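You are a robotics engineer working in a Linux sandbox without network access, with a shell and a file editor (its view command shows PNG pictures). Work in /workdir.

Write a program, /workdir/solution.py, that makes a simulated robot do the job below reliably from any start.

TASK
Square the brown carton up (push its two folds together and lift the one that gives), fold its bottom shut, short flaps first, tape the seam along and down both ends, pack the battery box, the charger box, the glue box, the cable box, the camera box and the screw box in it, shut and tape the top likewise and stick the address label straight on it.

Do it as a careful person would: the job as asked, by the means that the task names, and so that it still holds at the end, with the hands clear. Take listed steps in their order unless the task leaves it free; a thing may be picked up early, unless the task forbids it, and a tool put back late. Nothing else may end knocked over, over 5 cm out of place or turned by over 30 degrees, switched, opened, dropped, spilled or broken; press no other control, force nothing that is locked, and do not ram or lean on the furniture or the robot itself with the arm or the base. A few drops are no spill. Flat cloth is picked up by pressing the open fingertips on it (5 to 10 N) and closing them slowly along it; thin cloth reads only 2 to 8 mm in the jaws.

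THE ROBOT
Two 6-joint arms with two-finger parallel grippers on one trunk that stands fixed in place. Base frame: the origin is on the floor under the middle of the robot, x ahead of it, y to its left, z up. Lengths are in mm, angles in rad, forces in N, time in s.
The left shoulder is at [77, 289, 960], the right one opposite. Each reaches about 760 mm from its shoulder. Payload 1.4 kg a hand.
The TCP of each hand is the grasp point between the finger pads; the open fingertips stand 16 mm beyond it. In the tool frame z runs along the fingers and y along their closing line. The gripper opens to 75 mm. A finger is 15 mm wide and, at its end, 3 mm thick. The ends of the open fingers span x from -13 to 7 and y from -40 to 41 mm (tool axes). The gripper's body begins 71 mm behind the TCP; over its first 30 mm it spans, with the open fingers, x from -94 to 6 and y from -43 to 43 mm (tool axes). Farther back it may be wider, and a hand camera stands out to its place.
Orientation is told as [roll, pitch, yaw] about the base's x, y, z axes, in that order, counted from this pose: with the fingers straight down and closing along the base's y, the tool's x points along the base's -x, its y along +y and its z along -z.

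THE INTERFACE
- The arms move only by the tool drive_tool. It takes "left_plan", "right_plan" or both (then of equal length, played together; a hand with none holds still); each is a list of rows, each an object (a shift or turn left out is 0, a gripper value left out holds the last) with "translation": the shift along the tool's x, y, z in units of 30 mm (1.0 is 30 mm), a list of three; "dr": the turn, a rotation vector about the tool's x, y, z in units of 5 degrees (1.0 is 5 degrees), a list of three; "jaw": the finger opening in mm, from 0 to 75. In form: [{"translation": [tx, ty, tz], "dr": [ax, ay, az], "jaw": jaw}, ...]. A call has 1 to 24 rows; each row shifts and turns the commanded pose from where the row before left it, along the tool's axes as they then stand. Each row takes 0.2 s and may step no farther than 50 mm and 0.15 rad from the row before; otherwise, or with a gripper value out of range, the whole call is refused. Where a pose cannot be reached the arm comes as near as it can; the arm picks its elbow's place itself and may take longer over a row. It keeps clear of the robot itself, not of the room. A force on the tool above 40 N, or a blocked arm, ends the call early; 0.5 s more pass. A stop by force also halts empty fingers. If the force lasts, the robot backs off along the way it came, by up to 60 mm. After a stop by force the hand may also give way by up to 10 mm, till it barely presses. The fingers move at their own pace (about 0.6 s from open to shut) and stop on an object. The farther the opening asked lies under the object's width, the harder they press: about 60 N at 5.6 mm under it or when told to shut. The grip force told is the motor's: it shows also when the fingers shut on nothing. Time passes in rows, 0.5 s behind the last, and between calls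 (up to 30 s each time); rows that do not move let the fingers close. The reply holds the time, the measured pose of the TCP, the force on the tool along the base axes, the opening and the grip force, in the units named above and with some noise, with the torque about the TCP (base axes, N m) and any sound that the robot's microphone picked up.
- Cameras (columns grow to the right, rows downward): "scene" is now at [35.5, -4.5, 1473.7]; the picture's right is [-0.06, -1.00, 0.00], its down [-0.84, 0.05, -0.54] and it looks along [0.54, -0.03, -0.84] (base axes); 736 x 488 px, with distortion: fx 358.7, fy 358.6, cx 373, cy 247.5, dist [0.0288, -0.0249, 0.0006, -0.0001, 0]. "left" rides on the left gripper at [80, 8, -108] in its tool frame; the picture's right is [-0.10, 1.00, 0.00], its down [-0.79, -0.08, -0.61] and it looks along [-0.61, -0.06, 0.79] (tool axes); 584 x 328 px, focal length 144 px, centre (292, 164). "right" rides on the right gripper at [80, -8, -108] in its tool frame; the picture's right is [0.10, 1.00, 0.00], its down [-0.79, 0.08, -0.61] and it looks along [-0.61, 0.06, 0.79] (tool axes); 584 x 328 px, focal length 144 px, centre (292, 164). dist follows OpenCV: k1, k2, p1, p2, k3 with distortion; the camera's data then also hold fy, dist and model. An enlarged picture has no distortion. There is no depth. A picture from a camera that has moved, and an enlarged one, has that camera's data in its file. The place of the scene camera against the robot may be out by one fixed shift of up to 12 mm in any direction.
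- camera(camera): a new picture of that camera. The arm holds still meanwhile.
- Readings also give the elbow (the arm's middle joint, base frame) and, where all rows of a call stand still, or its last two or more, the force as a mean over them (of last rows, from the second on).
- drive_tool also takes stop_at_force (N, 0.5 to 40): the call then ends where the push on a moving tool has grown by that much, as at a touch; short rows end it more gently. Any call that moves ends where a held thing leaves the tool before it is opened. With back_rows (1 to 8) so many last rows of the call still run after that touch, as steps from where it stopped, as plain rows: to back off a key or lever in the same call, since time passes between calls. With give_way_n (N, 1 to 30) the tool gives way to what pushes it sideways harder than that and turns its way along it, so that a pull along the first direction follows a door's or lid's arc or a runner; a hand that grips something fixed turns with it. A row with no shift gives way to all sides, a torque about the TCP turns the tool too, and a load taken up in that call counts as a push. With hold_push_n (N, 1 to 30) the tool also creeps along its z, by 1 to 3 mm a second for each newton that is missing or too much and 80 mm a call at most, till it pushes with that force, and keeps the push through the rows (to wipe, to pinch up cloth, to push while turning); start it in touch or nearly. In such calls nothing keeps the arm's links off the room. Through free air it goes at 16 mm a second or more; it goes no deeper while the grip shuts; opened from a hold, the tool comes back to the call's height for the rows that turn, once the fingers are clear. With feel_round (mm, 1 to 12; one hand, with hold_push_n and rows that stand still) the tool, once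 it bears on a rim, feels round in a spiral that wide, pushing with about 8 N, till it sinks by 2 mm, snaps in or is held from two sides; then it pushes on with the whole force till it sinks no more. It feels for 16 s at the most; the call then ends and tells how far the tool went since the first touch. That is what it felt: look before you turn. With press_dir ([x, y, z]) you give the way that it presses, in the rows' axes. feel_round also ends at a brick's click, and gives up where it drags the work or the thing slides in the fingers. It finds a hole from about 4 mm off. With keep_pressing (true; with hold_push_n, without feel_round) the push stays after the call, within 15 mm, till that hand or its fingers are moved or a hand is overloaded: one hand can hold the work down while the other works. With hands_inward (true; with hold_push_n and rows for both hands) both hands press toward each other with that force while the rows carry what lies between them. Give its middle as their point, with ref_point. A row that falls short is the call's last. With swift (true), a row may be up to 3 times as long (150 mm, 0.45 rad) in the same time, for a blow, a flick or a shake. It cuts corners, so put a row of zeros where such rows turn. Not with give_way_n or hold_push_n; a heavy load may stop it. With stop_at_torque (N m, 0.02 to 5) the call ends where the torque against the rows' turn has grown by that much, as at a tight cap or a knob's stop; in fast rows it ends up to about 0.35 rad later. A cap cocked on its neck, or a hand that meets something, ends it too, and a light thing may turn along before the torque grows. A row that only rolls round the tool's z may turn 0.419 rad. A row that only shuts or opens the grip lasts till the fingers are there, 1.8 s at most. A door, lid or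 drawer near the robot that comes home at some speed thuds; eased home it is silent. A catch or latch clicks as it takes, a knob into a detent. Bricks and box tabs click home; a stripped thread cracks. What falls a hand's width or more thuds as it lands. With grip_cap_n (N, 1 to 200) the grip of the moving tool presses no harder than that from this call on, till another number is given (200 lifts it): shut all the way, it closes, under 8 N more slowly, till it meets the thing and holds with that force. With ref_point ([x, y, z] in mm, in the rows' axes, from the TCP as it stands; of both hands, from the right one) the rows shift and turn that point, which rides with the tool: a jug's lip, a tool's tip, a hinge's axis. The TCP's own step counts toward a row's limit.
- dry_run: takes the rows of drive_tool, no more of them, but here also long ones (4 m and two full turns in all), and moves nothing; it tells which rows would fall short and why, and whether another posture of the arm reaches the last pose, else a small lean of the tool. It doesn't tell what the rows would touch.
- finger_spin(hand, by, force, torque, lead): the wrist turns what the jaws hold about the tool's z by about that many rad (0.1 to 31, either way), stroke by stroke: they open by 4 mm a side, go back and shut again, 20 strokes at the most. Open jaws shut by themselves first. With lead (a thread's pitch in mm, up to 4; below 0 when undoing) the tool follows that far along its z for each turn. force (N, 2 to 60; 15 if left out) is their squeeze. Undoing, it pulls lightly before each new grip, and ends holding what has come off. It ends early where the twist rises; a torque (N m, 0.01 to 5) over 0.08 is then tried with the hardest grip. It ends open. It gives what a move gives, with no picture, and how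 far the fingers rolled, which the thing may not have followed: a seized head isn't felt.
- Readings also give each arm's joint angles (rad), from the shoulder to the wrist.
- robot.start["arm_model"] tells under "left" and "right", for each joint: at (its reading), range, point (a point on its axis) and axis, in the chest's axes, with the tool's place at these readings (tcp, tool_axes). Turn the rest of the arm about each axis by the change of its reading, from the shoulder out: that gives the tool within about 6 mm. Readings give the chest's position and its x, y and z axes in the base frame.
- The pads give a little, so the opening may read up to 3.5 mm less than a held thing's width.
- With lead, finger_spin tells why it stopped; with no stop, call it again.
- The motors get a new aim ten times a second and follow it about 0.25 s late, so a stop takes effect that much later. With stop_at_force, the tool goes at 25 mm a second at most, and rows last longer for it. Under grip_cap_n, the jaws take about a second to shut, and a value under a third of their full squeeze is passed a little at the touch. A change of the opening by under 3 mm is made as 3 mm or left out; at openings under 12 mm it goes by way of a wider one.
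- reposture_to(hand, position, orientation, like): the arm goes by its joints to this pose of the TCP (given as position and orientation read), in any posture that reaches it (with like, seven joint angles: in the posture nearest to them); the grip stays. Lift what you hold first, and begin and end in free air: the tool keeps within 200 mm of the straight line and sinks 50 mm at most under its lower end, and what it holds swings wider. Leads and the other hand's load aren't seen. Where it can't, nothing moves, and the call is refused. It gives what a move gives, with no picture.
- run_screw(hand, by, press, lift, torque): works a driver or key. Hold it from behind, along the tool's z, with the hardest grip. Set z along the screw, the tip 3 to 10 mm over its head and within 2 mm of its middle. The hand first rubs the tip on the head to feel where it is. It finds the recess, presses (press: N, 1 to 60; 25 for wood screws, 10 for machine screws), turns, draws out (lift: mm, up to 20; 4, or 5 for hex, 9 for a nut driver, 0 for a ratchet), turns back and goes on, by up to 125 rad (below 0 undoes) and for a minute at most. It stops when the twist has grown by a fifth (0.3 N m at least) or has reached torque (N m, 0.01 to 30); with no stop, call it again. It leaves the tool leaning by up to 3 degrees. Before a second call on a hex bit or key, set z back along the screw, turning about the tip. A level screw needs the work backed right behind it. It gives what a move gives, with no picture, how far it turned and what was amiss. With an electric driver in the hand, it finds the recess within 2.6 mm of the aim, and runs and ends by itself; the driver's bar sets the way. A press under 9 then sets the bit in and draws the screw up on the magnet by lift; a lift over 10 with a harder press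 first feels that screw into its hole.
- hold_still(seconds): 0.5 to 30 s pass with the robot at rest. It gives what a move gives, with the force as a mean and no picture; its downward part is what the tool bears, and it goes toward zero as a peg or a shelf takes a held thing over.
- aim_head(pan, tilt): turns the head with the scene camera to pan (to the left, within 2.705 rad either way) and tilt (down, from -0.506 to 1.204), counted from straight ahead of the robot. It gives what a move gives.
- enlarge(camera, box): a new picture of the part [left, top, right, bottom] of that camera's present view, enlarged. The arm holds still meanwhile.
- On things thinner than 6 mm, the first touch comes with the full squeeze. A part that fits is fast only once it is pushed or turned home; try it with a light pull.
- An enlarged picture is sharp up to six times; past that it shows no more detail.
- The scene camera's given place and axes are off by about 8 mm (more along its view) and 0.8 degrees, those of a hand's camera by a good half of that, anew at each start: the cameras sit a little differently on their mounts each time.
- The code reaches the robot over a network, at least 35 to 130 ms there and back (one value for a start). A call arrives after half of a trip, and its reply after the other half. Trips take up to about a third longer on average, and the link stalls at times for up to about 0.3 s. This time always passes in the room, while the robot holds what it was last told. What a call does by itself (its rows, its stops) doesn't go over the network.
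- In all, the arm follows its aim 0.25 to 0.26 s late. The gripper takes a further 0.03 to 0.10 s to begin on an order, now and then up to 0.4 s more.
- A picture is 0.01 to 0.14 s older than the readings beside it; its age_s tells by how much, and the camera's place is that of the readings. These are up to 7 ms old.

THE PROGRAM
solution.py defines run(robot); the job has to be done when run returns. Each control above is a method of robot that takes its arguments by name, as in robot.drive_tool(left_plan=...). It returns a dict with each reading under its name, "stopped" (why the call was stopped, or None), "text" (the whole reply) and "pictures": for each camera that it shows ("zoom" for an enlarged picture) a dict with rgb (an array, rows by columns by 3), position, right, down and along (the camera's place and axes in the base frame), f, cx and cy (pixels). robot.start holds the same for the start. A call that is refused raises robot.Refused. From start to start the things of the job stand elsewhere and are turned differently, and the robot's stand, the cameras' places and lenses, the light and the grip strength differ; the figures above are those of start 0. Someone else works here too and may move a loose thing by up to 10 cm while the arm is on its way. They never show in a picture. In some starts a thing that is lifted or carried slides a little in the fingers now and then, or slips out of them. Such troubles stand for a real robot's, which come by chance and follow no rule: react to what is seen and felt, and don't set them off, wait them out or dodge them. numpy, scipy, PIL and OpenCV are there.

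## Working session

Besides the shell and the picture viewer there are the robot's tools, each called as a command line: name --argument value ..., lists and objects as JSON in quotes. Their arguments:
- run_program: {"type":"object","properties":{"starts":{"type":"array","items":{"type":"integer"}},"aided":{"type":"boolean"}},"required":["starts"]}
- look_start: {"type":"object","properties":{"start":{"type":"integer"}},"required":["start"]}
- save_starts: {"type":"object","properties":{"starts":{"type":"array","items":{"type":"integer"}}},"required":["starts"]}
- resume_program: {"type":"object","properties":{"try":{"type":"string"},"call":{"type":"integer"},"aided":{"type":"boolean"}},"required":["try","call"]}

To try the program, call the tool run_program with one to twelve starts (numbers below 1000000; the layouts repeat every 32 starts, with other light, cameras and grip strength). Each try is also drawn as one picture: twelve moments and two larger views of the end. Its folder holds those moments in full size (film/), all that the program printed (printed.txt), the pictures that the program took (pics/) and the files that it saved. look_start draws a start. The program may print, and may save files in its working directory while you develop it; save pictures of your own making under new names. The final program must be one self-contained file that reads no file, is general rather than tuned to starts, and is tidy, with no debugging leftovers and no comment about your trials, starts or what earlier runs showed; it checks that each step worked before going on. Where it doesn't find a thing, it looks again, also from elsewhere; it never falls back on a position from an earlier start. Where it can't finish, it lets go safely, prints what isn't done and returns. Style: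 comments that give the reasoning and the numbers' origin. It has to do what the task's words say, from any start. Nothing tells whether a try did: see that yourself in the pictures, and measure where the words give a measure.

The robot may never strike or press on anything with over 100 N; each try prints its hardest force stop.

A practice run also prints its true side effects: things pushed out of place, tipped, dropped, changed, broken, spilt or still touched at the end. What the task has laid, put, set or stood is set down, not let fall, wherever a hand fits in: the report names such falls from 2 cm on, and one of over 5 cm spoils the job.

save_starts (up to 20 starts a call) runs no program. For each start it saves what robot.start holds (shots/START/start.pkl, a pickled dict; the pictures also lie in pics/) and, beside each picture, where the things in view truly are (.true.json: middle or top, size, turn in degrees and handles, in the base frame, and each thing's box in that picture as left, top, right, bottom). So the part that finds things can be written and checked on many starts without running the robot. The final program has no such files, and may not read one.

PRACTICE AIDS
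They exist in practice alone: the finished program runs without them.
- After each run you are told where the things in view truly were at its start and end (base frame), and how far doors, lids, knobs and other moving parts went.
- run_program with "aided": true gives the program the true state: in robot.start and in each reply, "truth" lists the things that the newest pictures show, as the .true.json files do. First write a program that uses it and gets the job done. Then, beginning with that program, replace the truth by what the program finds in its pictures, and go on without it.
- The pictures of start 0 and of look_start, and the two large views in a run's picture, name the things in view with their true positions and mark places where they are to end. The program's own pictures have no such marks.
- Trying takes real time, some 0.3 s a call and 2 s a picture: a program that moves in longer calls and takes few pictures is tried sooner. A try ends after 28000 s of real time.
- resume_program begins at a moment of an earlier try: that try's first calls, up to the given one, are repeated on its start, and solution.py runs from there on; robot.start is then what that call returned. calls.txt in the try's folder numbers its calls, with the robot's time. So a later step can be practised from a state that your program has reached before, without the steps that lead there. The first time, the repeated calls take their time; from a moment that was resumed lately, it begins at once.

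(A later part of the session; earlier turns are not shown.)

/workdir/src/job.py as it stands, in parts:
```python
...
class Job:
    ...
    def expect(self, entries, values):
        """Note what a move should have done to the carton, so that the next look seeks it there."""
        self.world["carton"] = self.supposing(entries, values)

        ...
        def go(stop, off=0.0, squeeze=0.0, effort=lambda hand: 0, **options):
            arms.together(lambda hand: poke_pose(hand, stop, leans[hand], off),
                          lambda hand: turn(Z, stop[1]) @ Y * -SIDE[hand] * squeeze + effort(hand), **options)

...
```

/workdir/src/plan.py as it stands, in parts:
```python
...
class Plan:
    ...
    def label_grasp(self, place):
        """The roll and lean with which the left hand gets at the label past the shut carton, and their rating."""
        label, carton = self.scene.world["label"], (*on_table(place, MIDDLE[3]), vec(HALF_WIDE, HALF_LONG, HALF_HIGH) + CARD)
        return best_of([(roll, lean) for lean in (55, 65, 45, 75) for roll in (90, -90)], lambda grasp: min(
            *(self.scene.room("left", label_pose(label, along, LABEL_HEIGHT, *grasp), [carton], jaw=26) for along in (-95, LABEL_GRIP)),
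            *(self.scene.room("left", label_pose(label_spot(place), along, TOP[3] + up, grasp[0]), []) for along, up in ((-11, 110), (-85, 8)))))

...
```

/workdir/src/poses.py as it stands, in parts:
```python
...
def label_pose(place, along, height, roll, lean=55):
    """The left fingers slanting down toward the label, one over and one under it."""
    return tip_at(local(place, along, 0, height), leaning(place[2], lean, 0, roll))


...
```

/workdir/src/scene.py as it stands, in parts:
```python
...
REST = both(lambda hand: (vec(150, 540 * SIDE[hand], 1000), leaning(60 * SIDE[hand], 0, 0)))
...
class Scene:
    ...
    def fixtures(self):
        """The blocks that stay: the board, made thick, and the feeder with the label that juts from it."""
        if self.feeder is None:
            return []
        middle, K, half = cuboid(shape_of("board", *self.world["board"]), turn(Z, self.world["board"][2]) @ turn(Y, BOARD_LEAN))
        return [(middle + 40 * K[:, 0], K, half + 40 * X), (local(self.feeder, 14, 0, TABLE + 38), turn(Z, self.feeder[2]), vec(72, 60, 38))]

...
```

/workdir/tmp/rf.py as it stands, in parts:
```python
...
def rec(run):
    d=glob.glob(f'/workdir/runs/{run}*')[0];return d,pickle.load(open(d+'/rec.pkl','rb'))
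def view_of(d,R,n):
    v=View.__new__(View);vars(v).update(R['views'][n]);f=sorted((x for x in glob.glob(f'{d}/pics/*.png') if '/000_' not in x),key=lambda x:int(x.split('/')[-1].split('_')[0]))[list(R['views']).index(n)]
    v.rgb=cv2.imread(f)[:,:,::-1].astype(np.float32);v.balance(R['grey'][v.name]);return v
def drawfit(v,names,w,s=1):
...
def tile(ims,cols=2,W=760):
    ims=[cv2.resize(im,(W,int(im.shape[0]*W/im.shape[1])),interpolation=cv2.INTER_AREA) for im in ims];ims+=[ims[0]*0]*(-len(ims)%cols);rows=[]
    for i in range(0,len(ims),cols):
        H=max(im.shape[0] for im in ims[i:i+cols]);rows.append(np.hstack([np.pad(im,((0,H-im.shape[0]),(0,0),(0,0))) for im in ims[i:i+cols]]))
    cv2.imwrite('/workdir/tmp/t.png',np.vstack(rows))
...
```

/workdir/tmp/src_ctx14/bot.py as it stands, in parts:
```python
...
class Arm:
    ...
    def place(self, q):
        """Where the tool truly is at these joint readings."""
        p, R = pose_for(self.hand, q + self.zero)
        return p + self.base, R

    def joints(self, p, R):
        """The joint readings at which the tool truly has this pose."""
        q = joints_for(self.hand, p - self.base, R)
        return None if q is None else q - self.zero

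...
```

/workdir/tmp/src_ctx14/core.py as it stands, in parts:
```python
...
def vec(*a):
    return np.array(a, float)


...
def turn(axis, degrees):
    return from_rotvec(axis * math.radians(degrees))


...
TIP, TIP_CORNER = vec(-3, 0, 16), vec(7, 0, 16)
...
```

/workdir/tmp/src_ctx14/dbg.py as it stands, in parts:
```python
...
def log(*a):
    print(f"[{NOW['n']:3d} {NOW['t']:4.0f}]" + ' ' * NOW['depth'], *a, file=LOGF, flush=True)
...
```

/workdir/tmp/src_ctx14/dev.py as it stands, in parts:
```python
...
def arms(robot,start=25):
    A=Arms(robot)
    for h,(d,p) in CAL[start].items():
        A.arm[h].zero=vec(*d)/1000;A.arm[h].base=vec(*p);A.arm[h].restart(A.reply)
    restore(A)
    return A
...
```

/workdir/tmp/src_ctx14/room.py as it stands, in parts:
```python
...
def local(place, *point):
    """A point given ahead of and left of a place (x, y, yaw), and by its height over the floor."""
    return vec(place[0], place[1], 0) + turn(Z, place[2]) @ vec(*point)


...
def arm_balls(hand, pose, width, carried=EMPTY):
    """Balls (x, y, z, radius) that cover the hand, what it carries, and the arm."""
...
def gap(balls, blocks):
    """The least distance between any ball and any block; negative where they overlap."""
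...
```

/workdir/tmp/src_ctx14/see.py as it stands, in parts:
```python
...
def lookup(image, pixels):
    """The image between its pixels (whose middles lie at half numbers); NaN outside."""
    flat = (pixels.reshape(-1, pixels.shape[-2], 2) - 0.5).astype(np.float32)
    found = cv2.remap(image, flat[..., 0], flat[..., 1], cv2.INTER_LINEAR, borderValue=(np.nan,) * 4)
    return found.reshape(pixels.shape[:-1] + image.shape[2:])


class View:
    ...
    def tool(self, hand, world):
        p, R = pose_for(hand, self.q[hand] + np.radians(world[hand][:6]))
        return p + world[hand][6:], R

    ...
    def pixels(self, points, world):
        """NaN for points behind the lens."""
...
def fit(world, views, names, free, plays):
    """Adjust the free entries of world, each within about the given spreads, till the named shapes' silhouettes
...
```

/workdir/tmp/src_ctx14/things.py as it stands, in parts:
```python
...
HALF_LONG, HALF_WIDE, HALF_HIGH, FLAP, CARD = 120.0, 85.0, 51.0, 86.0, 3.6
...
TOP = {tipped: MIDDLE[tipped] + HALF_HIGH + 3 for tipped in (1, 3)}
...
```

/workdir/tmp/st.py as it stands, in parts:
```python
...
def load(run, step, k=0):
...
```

```bash
cd /workdir && for s in 17 18 22; do grep -A40 '===== label' runs/095_start$s/log.txt | cut -c1-130 | head -16; done; python3 - <<'E'
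import glob,cv2,numpy as np
rows=[]
for s in (17,18,22):
    fs=sorted(glob.glob(f'/workdir/runs/095_start{s}/pics/*_left.png'))[-5:]
    rows.append(np.hstack([cv2.resize(cv2.imread(f)[60:328,150:450],None,fx=1.25,fy=1.25) for f in fs]))
cv2.imwrite('/workdir/tmp/t.png',np.vstack(rows))
E
```

```text
[ 42   78] ===== label
[ 43   78] FIT label 1.00 [43] [693.7 167.6 -20.4 815. ] | true [699.0, 165.0, 815.0] -111.0 tilt 0 @43
[ 43   78] GRASP (90, 55) [693.7 167.6 -20.4 815. ]
[ 44   90] m24 l:[603 230 822] lag[  2 -30   3] P[0 0 0] w26 
[ 45   91] m1 l:[602 198 823] lag[2 3 2] P[0 0 0] w26 
[ 46   92] m2 l:[621 193 813] lag[3 0 2] P[0 0 0] w26 
[ 47   93] m1 l:[624 195 815] lag[-1 -1  0] P[0 0 0] w26 
[ 50   94] m5 l:[653 183 817] lag[-2  1 -2] P[0 0 0] w26 
[ 51   95] m1 l:[651 184 814] lag[ 0 -1  1] P[0 0 0] w26 
[ 52   96] m1 l:[651 182 813] lag[1 1 2] P[0 0 0] w26 
[ 55   97] m1 l:[657 182 828] lag[ -6   1 -13] P[0 0 0] w0 
[ 58   99] m6 l:[625 191 841] lag[-1  2 -1] P[0 0 0] w0 
[ 61  104] m22 l:[558 217 964] lag[0 1 1] P[0 0 0] w0 
[ 63  104] ===== put the tape gun back
[ 63  104] ===== clear the hands
[ 42   79] ===== label
[ 43   79] FIT label 1.00 [43] [585.1  25.1   0.6 815. ] | true [581.0, 20.0, 815.0] -90.0 tilt 0 @43
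[ 43   79] GRASP (-90, 65) [585.1  25.1   0.6 815. ]
[ 44   92] m24 l:[489  25 865] lag[  1   0 -40] P[0 0 0] w26 
[ 45   94] m2 l:[488  24 824] lag[2 0 1] P[0 0 0] w26 
[ 46   94] m2 l:[509  23 815] lag[1 1 0] P[0 0 0] w26 
[ 47   95] m1 l:[510  25 815] lag[ 0 -1  0] P[0 0 0] w26 
[ 50   97] m5 l:[541  25 818] lag[-1 -1 -3] P[0 0 0] w26 
[ 51   98] m1 l:[540  24 814] lag[0 1 1] P[0 0 0] w26 
[ 54  100] m1 l:[543  22 822] lag[-3  3 -7] P[0 0 0] w0 
[ 57  102] m6 l:[511  25 840] lag[-1 -1  0] P[0 0 0] w0 
[ 60  107] m22 l:[441  23 965] lag[-1  1  0] P[0 0 0] w0 
[ 62  107] ===== put the tape gun back
[ 62  107] ===== clear the hands
[ 42   80] ===== label
[ 43   80] FIT label 1.00 [43] [620.9 193.4  -0.4 815. ] | true [615.0, 200.0, 815.0] -90.0 tilt 0 @43
[ 43   80] GRASP (90, 55) [620.9 193.4  -0.4 815. ]
[ 44   90] m24 l:[522 194 825] lag[4 0 0] P[0 0 0] w26 
[ 45   91] m2 l:[545 195 817] lag[ 1 -1 -2] P[0 0 0] w26 
[ 46   92] m1 l:[546 194 814] lag[0 0 1] P[0 0 0] w26 
[ 49   93] m5 l:[575 195 813] lag[ 1 -1  2] P[0 0 0] w26 
[ 50   94] m1 l:[577 194 814] lag[-1  0  1] P[0 0 0] w26 
[ 51   95] m1 l:[575 196 814] lag[ 1 -2  1] P[0 0 0] w26 
[ 54   96] m1 l:[580 194 829] lag[ -4   0 -14] P[0 0 0] w0 
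[ 57   98] m6 l:[544 192 841] lag[ 2  2 -1] P[0 0 0] w0 
[ 60  103] m22 l:[477 191 966] lag[-1  3 -1] P[0 0 0] w0 
[ 62  103] ===== put the tape gun back
[ 62  103] ===== clear the hands
```

View /workdir/tmp/t.png

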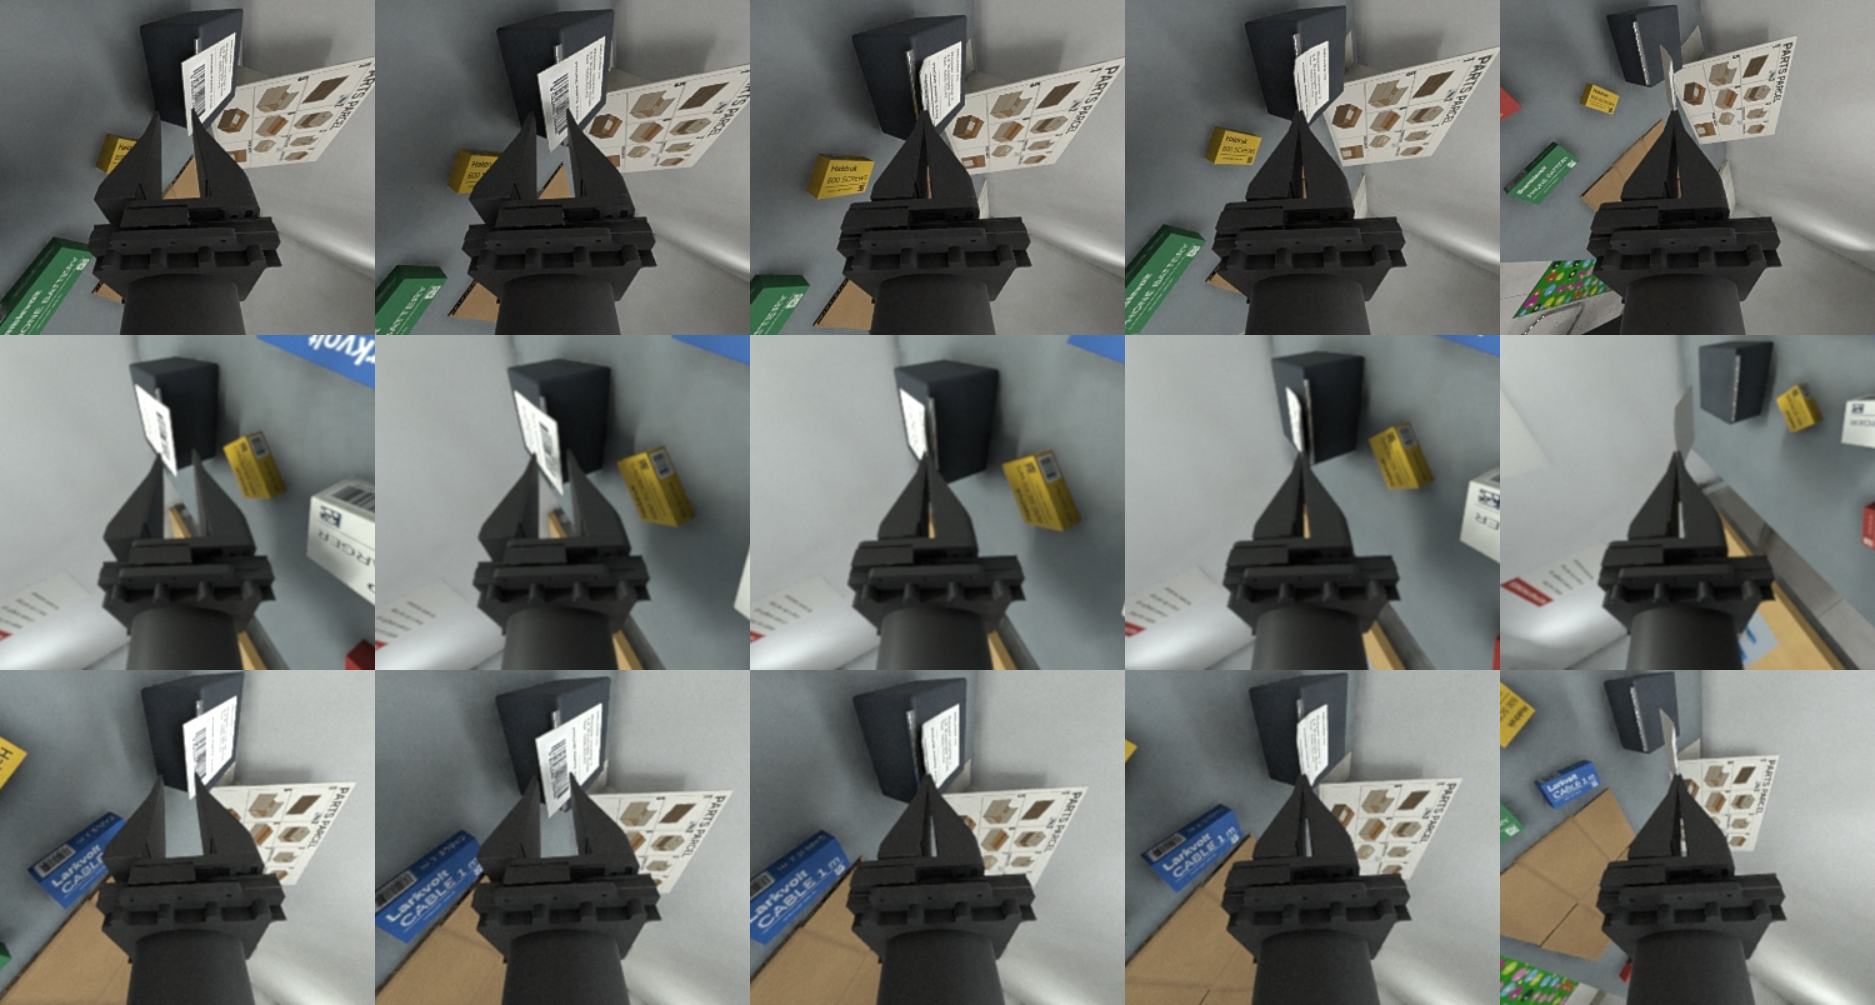

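```bash
cd /workdir && cat > tmp/l1.py <<'E'
exec(open('/workdir/tmp/rf.py').read().split("if __name__")[0])
ims=[]
for s in (17,18,22):
    d,R=rec(f'095_start{s}');w0=R['fits'][-1][-1]
    ns=[n for n,v in R['views'].items() if v['name']=='left'][-5:]
    for n in ns[:2]:
        v=view_of(d,R,n);w=dict(w0)
        sh=fit(w,[v],['label'],{'label':(6,6,2,6)},(12,6,3))
        p,Rt=v.tool('left',w);K=turn(Z,w['label'][2]);tip=K.T@(p+Rt@TIP-vec(*w['label'][:2],w['label'][3]))
        print(s,n,'%.2f'%sh,np.round(w['label']-w0['label'],1),'tip',np.round(tip,1))
        ims.append(drawfit(v,['label','fingers'],w,4)[300:900,800:1600])
    ns=[n for n,v in R['views'].items() if v['name']=='scene'][-5:]
    ims.append(view_of(d,R,ns[1]).rgb[:,:,::-1].astype(np.uint8))
tile(ims,3,600)
E
python3 -W ignore tmp/l1.py
```

```text
17 48 0.94 [-1.7  3.5  0.2  0.2] tip [-71.7  -1.2  -0.3]
17 53 0.92 [-0.7  2.2  0.1  1.8] tip [-44.   -3.1  -3.4]
18 48 0.98 [-4.1  1.9 -0.  -2.9] tip [-71.   -1.4   2.4]
18 52 0.98 [-3.4  0.3 -0.1 -1.3] tip [-41.4  -1.1  -0.1]
22 47 0.97 [-2.4  2.6  0.3 -2.8] tip [-72.6  -2.6   1.8]
22 52 0.95 [-1.4  3.8  0.4 -2.8] tip [-44.5  -1.5   1.6]
```

View /workdir/tmp/t.png

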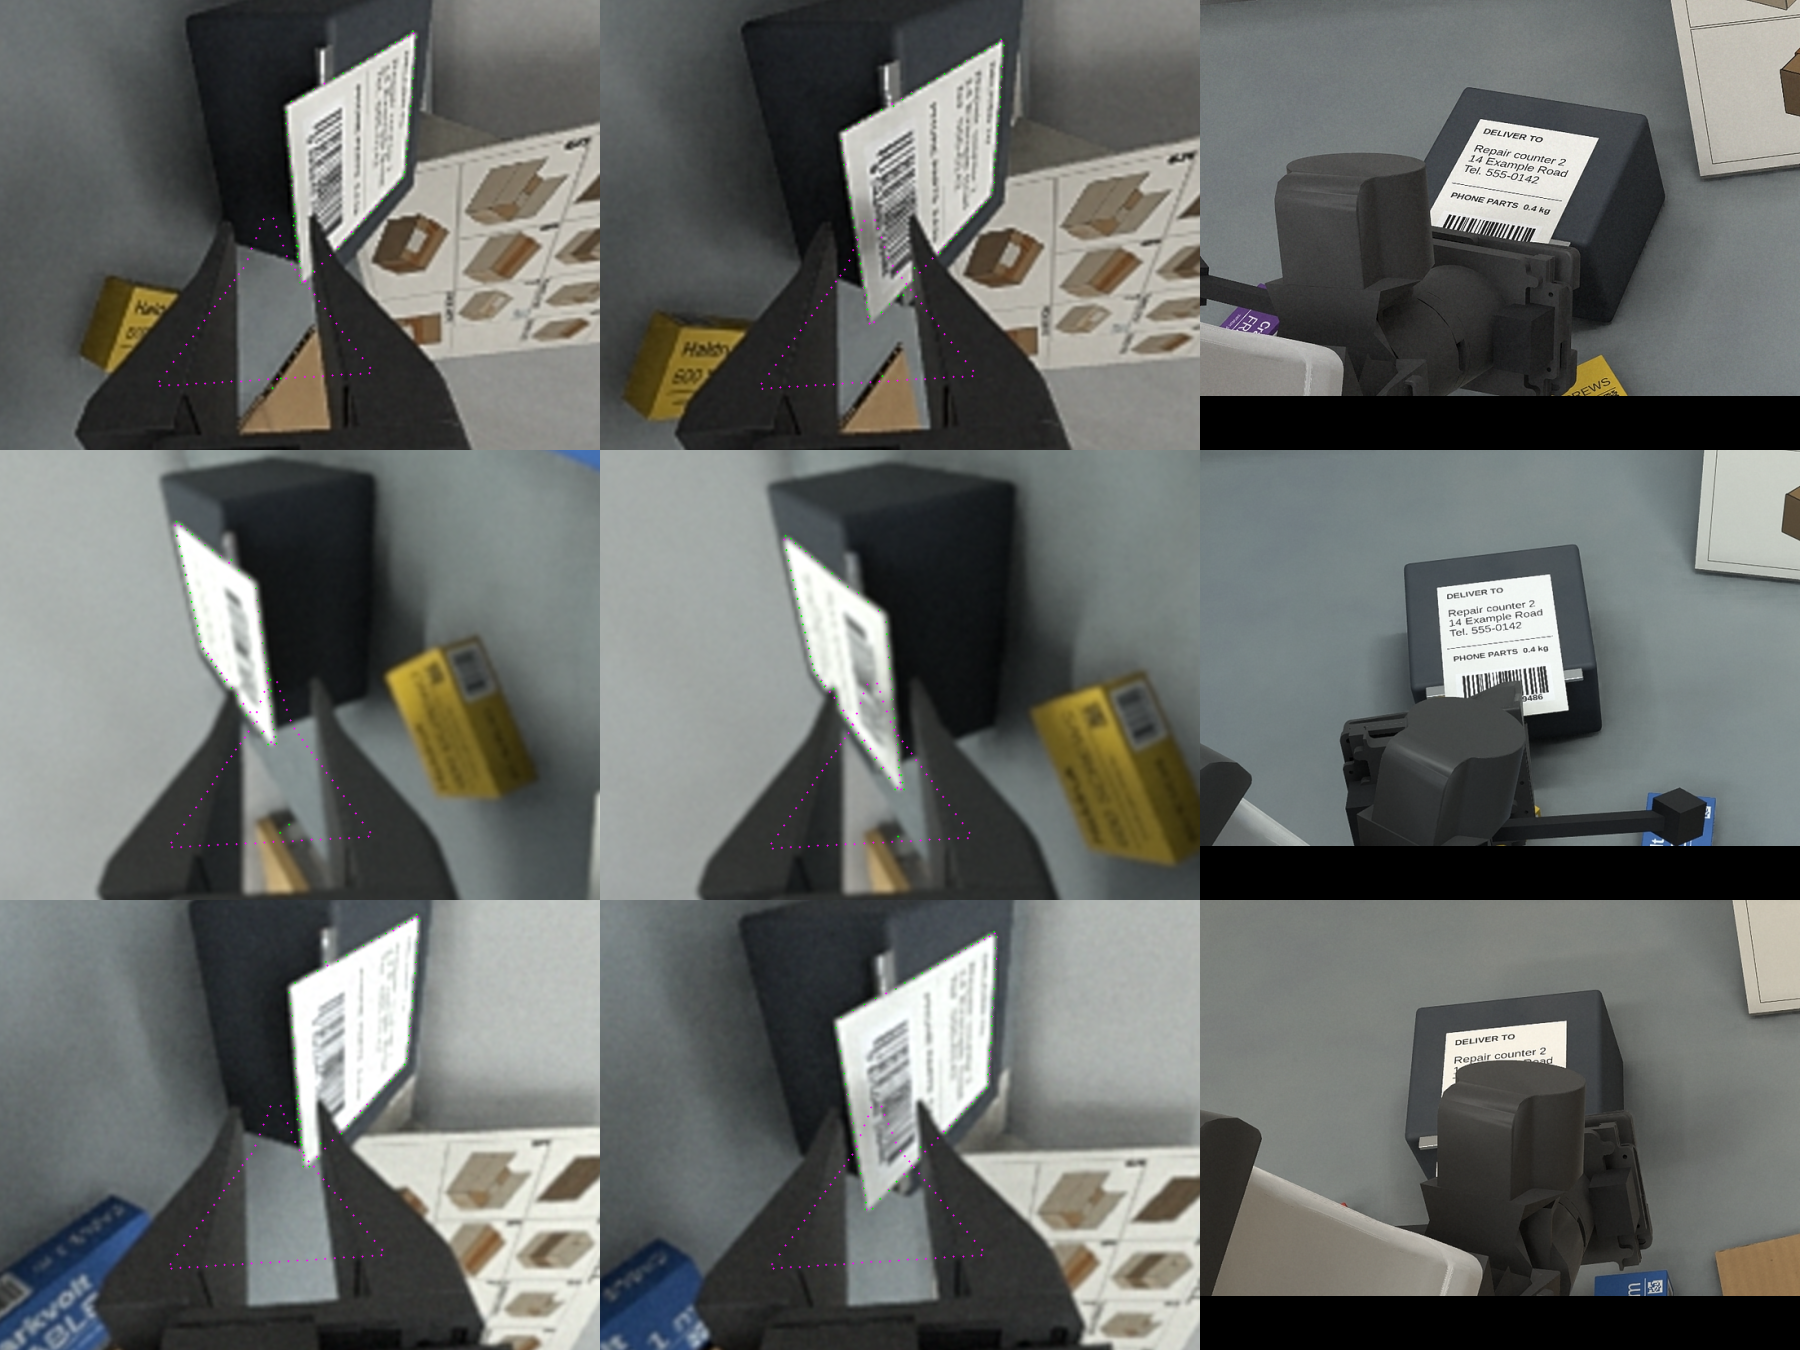

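```bash
cd /workdir && cat tmp/st.py; cat src/room.py; sed -n 895,930p runs/094_start18/log.txt | cut -c1-150 | tail -n 16
```

```text
"""exec: load(run, step[, k]) -> job with the recorded state at the start of that step"""
exec(open('/workdir/tmp/v2.py').read())
def load(run, step, k=0):
    rec=pickle.load(open(f'/workdir/runs/{run}/rec.pkl','rb'))
    class R:
        start=pickle.load(open(f'/workdir/shots/0/start.pkl','rb'))
        class Refused(Exception): pass
    job=Job(R); st=[x for x in rec['states'] if x[1]==step][k]
    world, arm, job.scene.on_table, job.scene.feeder, job.scene.grey, job.held, job.packed, job.gun_home, plan = pickle.loads(st[2])
    job.world.update(world); job.plan=Plan.__new__(Plan); vars(job.plan).update(plan or {}, scene=job.scene)
    for h in HANDS: vars(job.arms.arm[h]).update(arm[h])
    job.rec=rec
    return job
def parts(job,hand,pose,blocks,push=(0,0,0),jaw=0):
    arm=job.arms.arm[hand];q=arm.joints(*pose)
    if slack(q)<0: return f'slack {slack(q):.2f} q {None if q is None else np.round(q,2)}'
    q2=q+arm.bend(q,vec(*push))
    return f'slack {slack(q2):.2f} stand {gap(arm_balls(hand,pose_for(hand,q2),jaw),STAND):.0f} blocks {[round(gap(arm_balls(hand,pose,jaw),[b])) for b in blocks if gap(arm_balls(hand,pose,jaw),[b])<15]}'


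# ---------------------------------------------------------------- keeping clear

# A finger as balls (x, y from its pad, z, radius), then the gripper's body and the camera on its stalk.
FINGER_BALLS = np.array([(-8, 1, 12, 4), (2, 1, 12, 4), (-20, 3, -15, 6), (0, 3, -15, 6), (-55, 8, -55, 8), (-3, 8, -55, 8), (-35, 25, -55, 8)])
BODY_BALLS = np.array([(-44 + r * cos(a), 0.85 * r * sin(a), z, 12) for z, r in ((-81, 38), (-100, 38), (-135, 28), (-166, 25)) for a in range(0, 360, 45)]
                      + [(30, 0, -112, 10), (55, 0, -112, 10), (83, 0, -112, 22)])
# The robot's own stand and the post of its head, as far as the robot keeps its arms off them.
STAND = [(vec(0, 0, 429), np.eye(3), vec(158, 430, 429)), (vec(-60, 0, 1100), np.eye(3), vec(40, 40, 400))]
TABLE_TOP = vec(600, 0, TABLE - 50), np.eye(3), vec(420, 1100, 50)


def tip_at(point, R, tip=TIP):
    return point - R @ tip, R


def local(place, *point):
    """A point given ahead of and left of a place (x, y, yaw), and by its height over the floor."""
    return vec(place[0], place[1], 0) + turn(Z, place[2]) @ vec(*point)


def cuboid(shape, K):
    """Middle, axes and half sizes of the block with these axes that holds the shape."""
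    corners = np.vstack([points for _, points in shape]) @ K
    return K @ (corners.max(0) + corners.min(0)) / 2, K, np.ptp(corners, axis=0) / 2


def arm_balls(hand, pose, width, carried=EMPTY):
    """Balls (x, y, z, radius) that cover the hand, what it carries, and the arm."""
    finger = FINGER_BALLS + (0, width / 2, 0, 0)
    balls = np.vstack([finger, finger * (1, -1, 1, 1), BODY_BALLS, carried])
    balls[:, :3] = balls[:, :3] @ pose[1].T + pose[0]
    q = joints_for(hand, *pose)
    if q is None:
        return balls
    swung, fore = from_rotvec(-SIDE[hand] * q[0] * Z), q[1] + q[2] - FORE_BEND
    upper, forearm = (length * swung @ vec(math.sin(angle), 0, math.cos(angle)) for length, angle in ((UPPER, q[1]), (FORE, fore)))
    elbow, wrist = vec(60, 300 * SIDE[hand], 960) + 20 * swung @ X + upper, pose[0] - pose[1] @ TCP_FROM_WRIST
    links = [(*(elbow - upper * t), 50) for t in (0.25, 0.5, 0.75, 1)] + [(*(elbow + forearm * t), 50 - 10 * t) for t in (0, 0.25, 0.5, 0.75, 1)]
    # The wrist's motor juts out square to the last link.
    motor = np.cross(wrist - elbow - forearm, swung @ Y) / WRIST_LINK
    return np.vstack([balls, links, (*wrist, 40), (*(wrist + 36 * motor), 30), (*(wrist + 66 * motor), 32)])


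def gap(balls, blocks):
    """The least distance between any ball and any block; negative where they overlap."""
    least = 1000.0
    for middle, K, half in blocks:
        beyond = np.abs((balls[:, :3] - middle) @ K) - half
        least = min(least, (np.linalg.norm(np.maximum(beyond, 0), axis=1) + np.minimum(beyond.max(1), 0) - balls[:, 3]).min())
    return least


def gap_between(balls, others):
    return (np.linalg.norm(balls[:, None, :3] - others[:, :3], axis=2) - balls[:, 3:] - others[:, 3]).min()


def footprint(place, ahead, left):
    """Balls just over the table that fill these two ranges, ahead of and left of a place."""
    spans = [np.linspace(low + 10, high - 10, int((high - low) / 22) + 1) for low, high in (ahead, left)]
    points = np.array([(a, b, TABLE + 12) for a in spans[0] for b in spans[1]])
    return np.column_stack([points @ turn(Z, place[2]).T + vec(*place[:2], 0), np.full(len(points), 10.0)])


def best_of(options, rating):
    """The first option that is rated 1 or more, else the best one; and its rating."""
    best = (None, -math.inf)
    for option in options:
        mark = rating(option)
        if mark > best[1]:
            best = option, mark
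        if mark >= 1:
            break
    return best


def places_near(place, xs, ys, yaws):
    """A grid of places, those nearest to the given one first; a degree counts like 3 mm."""
    return sorted((vec(*option) for option in itertools.product(xs, ys, yaws)), key=lambda option: distance(option, place))


def distance(a, b):
    return math.hypot(a[0] - b[0], a[1] - b[1], 3 * wrap(a[2] - b[2]))
[783 1419]    m1 r:[ 537 -238  814] lag[-6  0 -4] P[0 0 0] w0 
[784 1420]    m3 l:[341 -54 811] lag[ 0  1 -1] P[0 0 0] w0 r:[ 526 -229  814] lag[-6  2 -3] P[0 0 0] w0 
[785 1421]    m4 l:[345 -56 814] lag[-3  2 -4] P[ 6 -6  0] w0 r:[ 520 -223  814] lag[-1 -2 -4] P[-6  6  0] w0 
[786 1422]    m2 l:[331 -68 815] lag[ 0  4 -4] P[ 5 -6  0] w0 r:[ 506 -234  814] lag[ 1 -2 -4] P[-7  5  0] w0 
[787 1424]    m2 l:[321 -78 816] lag[ 0  4 -5] P[ 5 -6  0] w0 r:[ 496 -244  815] lag[ 0 -2 -4] P[-6  5  0] w0 
[788 1424]    m2 l:[308 -87 815] lag[ 1  4 -4] P[ 5 -6  0] w0 r:[ 483 -255  815] lag[ 1 -2 -4] P[-6  5  0] w0 
[789 1426]    m2 l:[298 -96 815] lag[ 0  3 -4] P[ 5 -6  0] w0 r:[ 471 -265  815] lag[ 1 -2 -5] P[-6  5  0] w0 
[790 1427]    m4 l:[297 -93 811] lag[1 0 0] P[0 0 0] w0 r:[ 473 -268  814] lag[-1  1 -4] P[0 0 0] w0 
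[791 1429]    m5 l:[269 -62 807] lag[ 0 -2  3] P[0 0 0] w0 r:[ 505 -294  810] lag[-5 -1  1] P[0 0 0] w0 
[792 1434]   m24 l:[156 544 983] lag[-4 -1  1] P[0 0 0] w0 
[793 1435]   m1 l:[156 544 983] lag[-4 -2  1] P[0 0 0] w0 
[794 1440]   m20 r:[ 159 -543  984] lag[-8  1  0] P[0 0 0] w0 
[795 1440]   FIT carton 0.86 [795] [ 383.1 -181.5   45.4   91.    90.    90.    90.    90.    90.    90.    90.    90.     3. ] | true inside [352.0, 
[796 1445]   m24 l:[514  92 833] lag[-24 -67  -8] P[0 0 0] w26 
[797 1446]   m2 l:[488  24 825] lag[1 0 0] P[0 0 0] w26 
[798 1447]   m2 l:[509  26 816] lag[ 1 -1 -1] P[0 0 0] w26 
```

```bash
cd /workdir && cat > tmp/l2.py <<'E'
exec(open('/workdir/tmp/st.py').read())
for run,car,lab in (('094_start18',(383,-181.5,45.4),(584.8,25.5,0.6)),('094_start17',(441,-96,44.8),(694.3,167.7,-20.1))):
    job=load(run,'stick the label on');job.expect(slice(3),car);job.world['label']=vec(*lab,815)
    g=job.plan.label_grasp(job.carton);print(g,job.scene.feeder)
    arm=job.arms.arm['left'];arm.goal=REST['left'];arm.q=arm.joints(*REST['left'])
    def play(paths,**k):
        for p in paths['left'][-14:]:
            b=arm_balls('left',p,26);print(np.round(p[0]+p[1]@TIP),[round(gap(b,[f])) for f in job.scene.fixtures()])
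    job.arms.play=play
    job.scene.go('left',label_pose(job.world['label'],-95,825,*g[0]),jaw=26)
E
python3 -W ignore tmp/l2.py
```

```text
((90, 45), np.float64(1.693653446082364)) [584.6  25.4   0.5]
[447. 445. 891.] [576, 321]
[465. 420. 885.] [544, 290]
[482. 394. 879.] [511, 258]
[497. 365. 873.] [479, 227]
[509. 335. 868.] [448, 195]
[519. 303. 862.] [417, 165]
[526. 269. 857.] [387, 137]
[530. 235. 852.] [360, 111]
[531. 200. 847.] [338, 87]
[529. 165. 842.] [320, 65]
[524. 129. 838.] [309, 37]
[516.  94. 833.] [295, 21]
[504.  59. 829.] [277, 25]
[490.  25. 825.] [266, 33]
((90, 55), 4.028799889328765) [694.1 167.6 -20.2]
[432. 533. 866.] [553, 336]
[455. 518. 860.] [528, 311]
[478. 501. 854.] [503, 286]
[499. 481. 848.] [476, 261]
[519. 460. 843.] [449, 236]
[537. 437. 839.] [424, 212]
[554. 411. 835.] [400, 190]
[568. 384. 832.] [378, 163]
[580. 356. 829.] [355, 131]
[590. 327. 827.] [325, 101]
[598. 296. 826.] [296, 74]
[603. 265. 825.] [270, 55]
[605. 233. 825.] [246, 44]
[605. 200. 825.] [227, 35]
```

```bash
cd /workdir && cat > tmp/l3.py <<'E'
exec(open('/workdir/tmp/rf.py').read().split("if __name__")[0])
ims=[]
for run,a,b in (('094_start18',776,843),('094_start17',667,717)):
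    d,R=rec(run);ns=list(R['views']);print([n for n in ns if a<=n<=b+6])
    va=view_of(d,R,a);w=R['world']
    vb=view_of(d,R,[n for n in ns if n>=b and R['views'][n]['focal'][0]>1000][0])
    for v in (va,vb):
        c=np.array([[local(w['label'],x,y,815) for y in np.arange(100,-100,-.4)] for x in np.arange(110,-90,-.4)])
        ims.append(np.nan_to_num(lookup(v.rgb,v.pixels(c,w)))[:,:,::-1].astype(np.uint8))
tile(ims,4,450)
E
python3 -W ignore tmp/l3.py; grep 'FIT label' runs/094_start17/log.txt | cut -c1-140 | sed -n 3,9p
```

```text
[776, 779, 780, 795, 836, 837, 841, 842, 844, 845, 847, 848]
[667, 710, 711, 715, 716, 718, 719, 721, 722]
[667 1141]   FIT label 1.00 [667] [694.3 167.7 -20.1 815. ] | true [699.0, 165.0, 815.0] -111.0 tilt 0 @667
[711 1212]  FIT label 0.25 [711] [ 405.5 -131.4  -45.4  846.5] | true [701.0, 163.0, 815.0] -113.0 tilt 0 @711
[716 1214]   FIT label 0.25 [716] [ 405.5 -131.5  -45.4  846.5] | true [701.0, 163.0, 815.0] -113.0 tilt 0 @716
[719 1216]   FIT label 0.49 [719] [668.5 157.8 -22.5 846.5] | true [701.0, 163.0, 815.0] -113.0 tilt 0 @719
[722 1217]   FIT label 0.48 [722] [668.6 160.  -22.5 846.5] | true [701.0, 163.0, 815.0] -113.0 tilt 0 @722
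[725 1219]   FIT label 0.48 [725] [661.8 154.9 -22.5 846.5] | true [701.0, 163.0, 815.0] -113.0 tilt 0 @725
[732 1224]   FIT label 0.49 [732] [667.2 154.9 -22.5 846.5] | true [701.0, 163.0, 815.0] -113.0 tilt 0 @732
```

View /workdir/tmp/t.png

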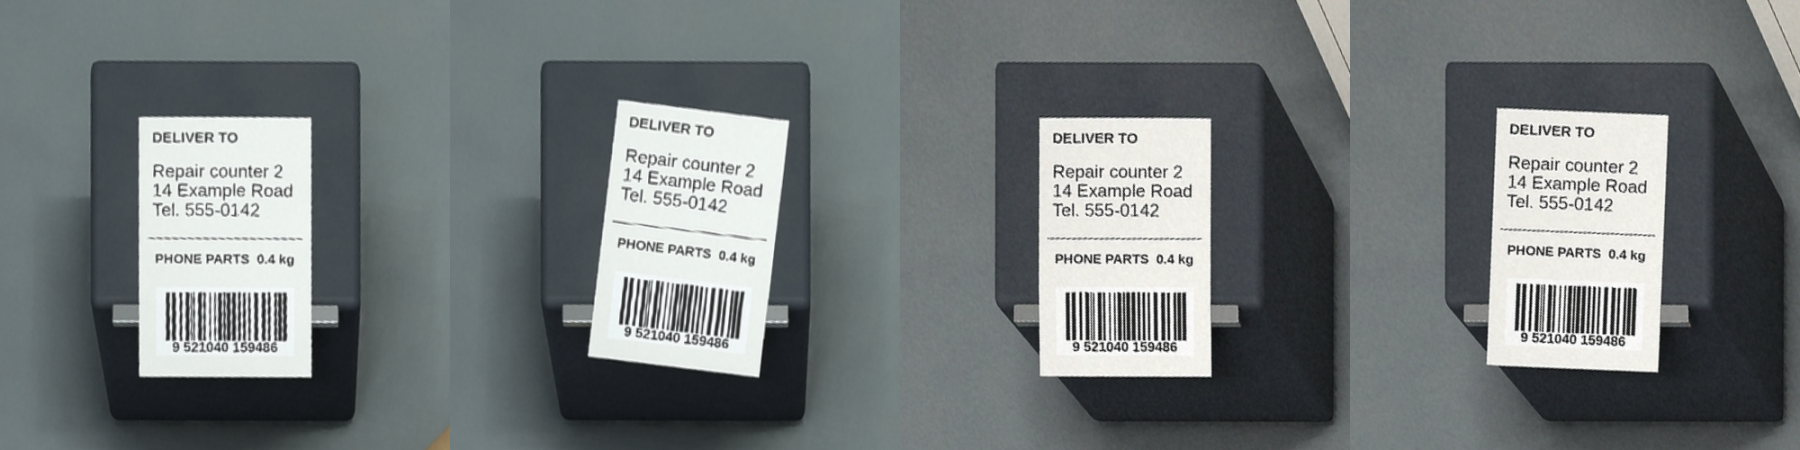

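```bash
cd /workdir && cat tmp/a4.py; sed -n 1,119p src/plan.py; sed -n 150,205p src/plan.py
```

```text
import sys
sys.argv=sys.argv[:1]
exec(open('/workdir/tmp/kin.py').read().split("if __name__")[0])
WW=pickle.load(open('/workdir/tmp/worlds.pkl','rb'))
def one(n):
    W=WW[n];rob,job=mock_job(n,W);sc=job.scene
    job.look_round();plan=job.plan;s=f'{n} near {plan.near:.0f} flat {np.round(W["carton"][:3])} '
    for nm in ('squaring','tipping','taping','packing'):
        place=getattr(plan,nm);cov,mark,poses=getattr(plan,nm+'_needs')(place)
        ms=[(mark,'sup'),(gap(cov,plan.fixtures)/12,'cov')]+[(sc.room(h,p,plan.fixtures,push,carried=c),f'{h[0]}{i}') for i,(h,p,push,c) in enumerate(poses)]
        m=min(ms);s+=f'| {nm[:3]} {np.round(place).astype(int)} {m[0]:.1f} {m[1]} '
    w=tipping_way(plan.squaring,plan.tipping,0);L,m=plan.pokes(w,plan.fixtures);mm=min(sc.room(h,poke_pose(h,st,L[h]),plan.fixtures,turn(Z,st[1])@Y*-SIDE[h]*10) for h in HANDS for st in w)
    return s.split('| tap')[0]+f'{list(L.values())} {mm:.1f}'
import multiprocessing as mp
for s in mp.Pool(2).imap(one,range(32)): print(s)


# ---------------------------------------------------------------- where to work

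# The carton slides at about a third of the force that holds it down, and the tape needs 5 N on its walls.
LEDGE_PUSH, HOLD_PUSH = vec(2, 0, -10), vec(0, 0, -18)


class Plan:
    """The work places. Each is the one nearest to a handy spot at which all the poses of its step are in reach and
    clear of the fixtures. keep_out is the space that the steps need, as balls; loose things must leave it."""

    def __init__(self, scene):
        self.scene, self.near = scene, scene.world["table"][0][0]
        self.fixtures, self.keep_out = scene.fixtures(), np.zeros((0, 4))
        flat, handy = scene.world["carton"][:3], vec(np.clip(self.near + 110, 400, 430), -50, 0)
        xs, ys = range(340, 461, 15), range(-5, -171, -15)
        self.tipping = self.choose(places_near(handy, xs, ys, [0]), self.tipping_needs)
        # Both arms reach a seam only when it runs slantwise, from far right to near left.
        self.taping = self.choose(places_near(vec(430, -105, 44), range(400, 451, 10), range(-75, -136, -10), (41, 44, 47)), self.taping_needs)
        self.packing = self.choose([self.tipping] + places_near(self.tipping, xs, ys, [0]), self.packing_needs)
        self.keep_out_when_square = self.keep_out
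        options = places_near(flat, range(425, 561, 15), range(-60, -281, -20), (-16, -8, 0, 8, 16))
        self.squaring = self.choose([flat] + options if abs(flat[2]) < 20 else options, self.squaring_needs)
        self.drag_route(flat)

    def choose(self, places, needs):
        """needs gives what the carton covers, a first rating and the poses, each with its push and its load."""
        best = -math.inf

        def rating(place):
            nonlocal best
            covered, mark, poses = needs(place)
            mark = min(mark, gap(covered, self.fixtures) / 12)
            for hand, pose, push, carried in poses if mark > best else ():
                mark = min(mark, self.scene.room(hand, pose, self.fixtures, push, carried=carried))
                if mark <= best:
                    break
            best = max(best, mark)
            return mark

        place, _ = best_of(places, rating)
        covered, _, poses = needs(place)
        self.keep_out = np.vstack([self.keep_out, covered, *(arm_balls(hand, pose, 0, carried) for hand, pose, _, carried in poses)])
        self.keep_out = self.keep_out[self.keep_out[:, 2] - self.keep_out[:, 3] < TABLE + 75]
        return place

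    def support(self, place, least):
        """The rating of a place that must be at least so far from the table's near edge."""
        return (place[0] - self.near - least) / 15

    def pokes(self, way, blocks):
        """For each hand the lean with which it can follow these stops, and the worse of the two ratings."""
        tips = way[-1][2] > 0
        leans = [(forward, inward) for inward in (42, 36, 50, 58) + (() if tips else (30, 26))
                 for forward in ((70, 64, 76, 58) if tips else (40, 55, 65, 75, 25, 10))]

        def rating(hand, lean):
            mark = math.inf
            for stop, off in ((way[0], 40), (way[-1], 40), (way[0], 0), (way[len(way) // 2], 0), (way[-1], 0)):
                push = turn(Z, stop[1]) @ Y * -SIDE[hand] * (0 if off else squeeze_for(way))
                mark = min(mark, self.scene.room(hand, poke_pose(hand, stop, lean, off), blocks, push))
                if mark < -1:
                    break
            return mark

        found = both(lambda hand: best_of(leans, functools.partial(rating, hand)))
        return both(lambda hand: found[hand][0]), min(mark for _, mark in found.values())

    def poking(self, way):
        leans, _ = self.pokes(way, self.fixtures)
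        for hand, stop, off in itertools.product(HANDS, (way[0], way[-1]), (0, 40)):
            yield hand, poke_pose(hand, stop, leans[hand], off), turn(Z, stop[1]) @ Y * -SIDE[hand] * (0 if off else squeeze_for(way)), EMPTY

    @staticmethod
    def folding(place, top):
        for hand in HANDS:
            for angle, off in ((0, 18), (90, 3)):
                for pose_of in (short_flap_pose, long_flap_pose):
                    yield hand, shifted(pose_of(hand, place, top, angle, off), (0 if angle else 35) * Z), (0, 0, 0), EMPTY

    def squaring_needs(self, place):
        def poses():
            yield "left", ledge_pose(place, -150, TABLE), (0, 0, -3), EMPTY
            yield "left", ledge_pose(place, -125, TABLE + CARD), LEDGE_PUSH, EMPTY
            for angle in (0, 30, 148):
                yield "right", lifting_pose(place, angle), (0, 0, 0), EMPTY
            yield "right", shifted(lifting_pose(place, 0), -20 * Y), (0, 0, 0), EMPTY
            yield from self.poking(way)

        way = tipping_way(place, self.tipping, 0)
        borne = min(self.support(place, 150), self.support(local(place, -35, -305, 0), 20))
        return np.vstack([flat_footprint(place, HALF_LONG + 70), swept_by(way)]), borne, poses()

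    def tipping_needs(self, place):
        def poses():
            yield from self.folding(place, TOP[1])
            for tipped in (1, 2):
                yield from self.poking(tipping_way(place, place, tipped))
        return footprint(place, (-148, 148), (-126, 126)), self.support(place, 50), poses()

    def taping_needs(self, place):
        """The roller pushes the carton along and turns it a little: the poses for the last wall and for the way back allow for that."""
        held = gun_in_hand(np.zeros(6))
        leaving = ((160, 10, -55), (160, -54, -58), (205, -58, -25), (205, 55, -25))

        def poses():
            for tipped, top in TOP.items():
                for along, up, pitch in ((-165, -55, 25), (-130, 12, 25), *leaving):
                    yield "right", taping_pose(place, held, along, top + up, pitch), (0, 0, 0), balls_of("gun", held)
                for pose_of, above in ((straddle_pose, 75), (pin_pose, 30)):
                    yield "left", pose_of(place, top, 0), HOLD_PUSH, EMPTY
                    yield "left", pose_of(place, top, above), (0, 0, 0), EMPTY
                yield from self.poking(moving_way(self.tipping, place, tipped))
            yield from self.poking(moving_way(place + (8, 10, 4), self.tipping, 1))

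        # The robot keeps its arms 25 mm farther apart than their balls need; the gun may come 10 mm into them.
        pinning, between = arm_balls("left", pin_pose(place, TOP[1], 0), 0), math.inf
        for pose in (taping_pose(place, held, along, TOP[1] + up, pitch) for along, up, pitch in leaving):
            return []
        least = min(10, *(gap(flat_footprint(place), blocks) for place in (start, end)))

        def swept(stops):
            return [flat_between(a, b, t) for a, b in zip([start] + stops, stops) for t in np.linspace(0, 1, 2 + int(distance(a, b) / 30))]

        def rating(stops):
            return min(min(1.3 + (gap(flat_footprint(place), blocks) - least) / 10, (local(place, 0, -HALF_WIDE, 0)[0] - self.near - 80) / 15)
                       for place in swept(stops))

        halfway = flat_between(start, end, 0.5)
        detours = places_near(halfway, halfway[0] + np.arange(-90, 31, 30), halfway[1] + np.arange(-120, 61, 30), (start[2], halfway[2], end[2]))
        stops, _ = best_of([[end]] + [[via, end] for via in detours], rating)
        self.keep_out = np.vstack([self.keep_out, *map(flat_footprint, swept(stops))])
        return stops

    def grasp_room(self, name, state, grasp, blocks):
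        """The rating of a grasp on a thing at this place, with the fingers open, and of the pose above it."""
        hand, pose = hand_for(name), compose(frame_of(name, state), grasp)
        jaw = width_in(name, grasp) + 14
        mark = min(1 + (80 - jaw) / 3, self.scene.room(hand, pose, blocks, jaw=min(jaw, 75), carried=EMPTY))
        return mark if mark < -1 else min(mark, self.scene.room(hand, shifted(pose, 55 * Z), blocks, jaw=min(jaw, 75), carried=EMPTY))

    def out_of_the_way(self, name, state):
        """The rating of a place for a box or the gun: below 0 in the way of the work, 0.3 or more outside it, the
        more the better it can be taken upright when its turn comes."""
        mark = gap(self.keep_out, [self.scene.block_of(name, state)]) / 8
        if mark < 0.3:
            return mark - 0.3
        standing = (*on_table(self.packing, TABLE + 95), vec(HALF_WIDE + 8, HALF_LONG + 8, 95))
        blocks = self.scene.blocks(name, "carton") + [standing]
        return np.clip(0.5 + best_of(grasps_for(name, upright=True), lambda grasp: self.grasp_room(name, state, grasp, blocks))[1], 0.3, mark)

    def parking(self, name, grasp):
        """The best place for a thing that will be held with this grasp, and its rating."""
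        (near, right), (_, left) = self.scene.world["table"]
        state, others = self.scene.world[name], self.scene.blocks(name)
        if name == "gun":
            options = places_near(state, np.arange(near + 60, 690, 30), np.arange(max(right + 110, -760), -330, 30), range(-10, 101, 15))
        else:
            # Filling up from the near left corner leaves the most room for the rest.
            corner = vec(near, min(left, 480), 0)
            options = places_near(corner, np.arange(near + 35, 560, 15), np.arange(corner[1] - 30, 0, -15), [0])
            options = [option + (0, 0, yaw) for option in options for yaw in (0, 180, -90, 90, -45, 135)]

        def rating(option):
            middle, K, half = self.scene.block_of(name, option)
            extent = np.abs(K) @ half
            mark = 1.0 if name == "gun" else min(option[0] - extent[0] - near, left - option[1] - extent[1]) / 8
            if mark >= 0:
                mark = min(mark, (gap(footprint(option, (-half[0], half[0]), (-half[1], half[1])), others) - 12) / 10)
            if mark >= 0:
                mark = min(mark, self.grasp_room(name, option, grasp, others))
            return mark - 100 if mark < 0 else min(mark, self.out_of_the_way(name, option))

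        return best_of(options, rating)
```

```bash
cd /workdir && cat > tmp/t5.py <<'E'
exec(open('/workdir/tmp/rf.py').read().split("if __name__")[0])
import re
for f in sorted(glob.glob('/workdir/runs/0[7-9]*/log.txt')):
    L=[l for l in open(f) if ' TAPE ' in l]
    if not L: continue
    run=f.split('/')[-2]
    try: d,R=rec(run+'/')
    except Exception: continue
    for l in L[:3]:
        n=int(l[1:].split()[0]);ns=[k for k in R['views'] if k<=n][-2:]
        w=[x for x in R['fits'] if x[0]<=n and x[3]==['carton']][-1][-1];place=w['carton'];top=TOP[round(place[12])]
        try: v,vh=[view_of(d,R,k) for k in ns]
        except Exception: continue
        if v.name!='scene': continue
        def m(view,stations,*asides):
            points = np.array([[local(place, aside, *station) for aside in asides] for station in stations])
            return lookup(np.log(view.rgb+1), view.pixels(points, w)).mean(1)
        seam = [(along, top) for along in range(-100, 101, 25)]
        near, far = ([(end * (HALF_LONG + CARD), top - down) for down in (18, 32)] for end in (1, -1))
        D=np.concatenate([m(*seen, -11, -7, 7, 11) - m(*seen, -60, -45, 45, 60) for seen in ((v, seam + near), (vh, far))])*100
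        a=D[:,0]-D[:,1]
        if a.min()<9: print(run,n,'rg',np.round(a[[0,2,4,6,7,8,9,10,11,12]]).astype(int),'r',np.round(D[[0,2,4,6,7,8,9,10,11,12],0]).astype(int))
E
python3 -W ignore tmp/t5.py
```

```text
(no output)
```

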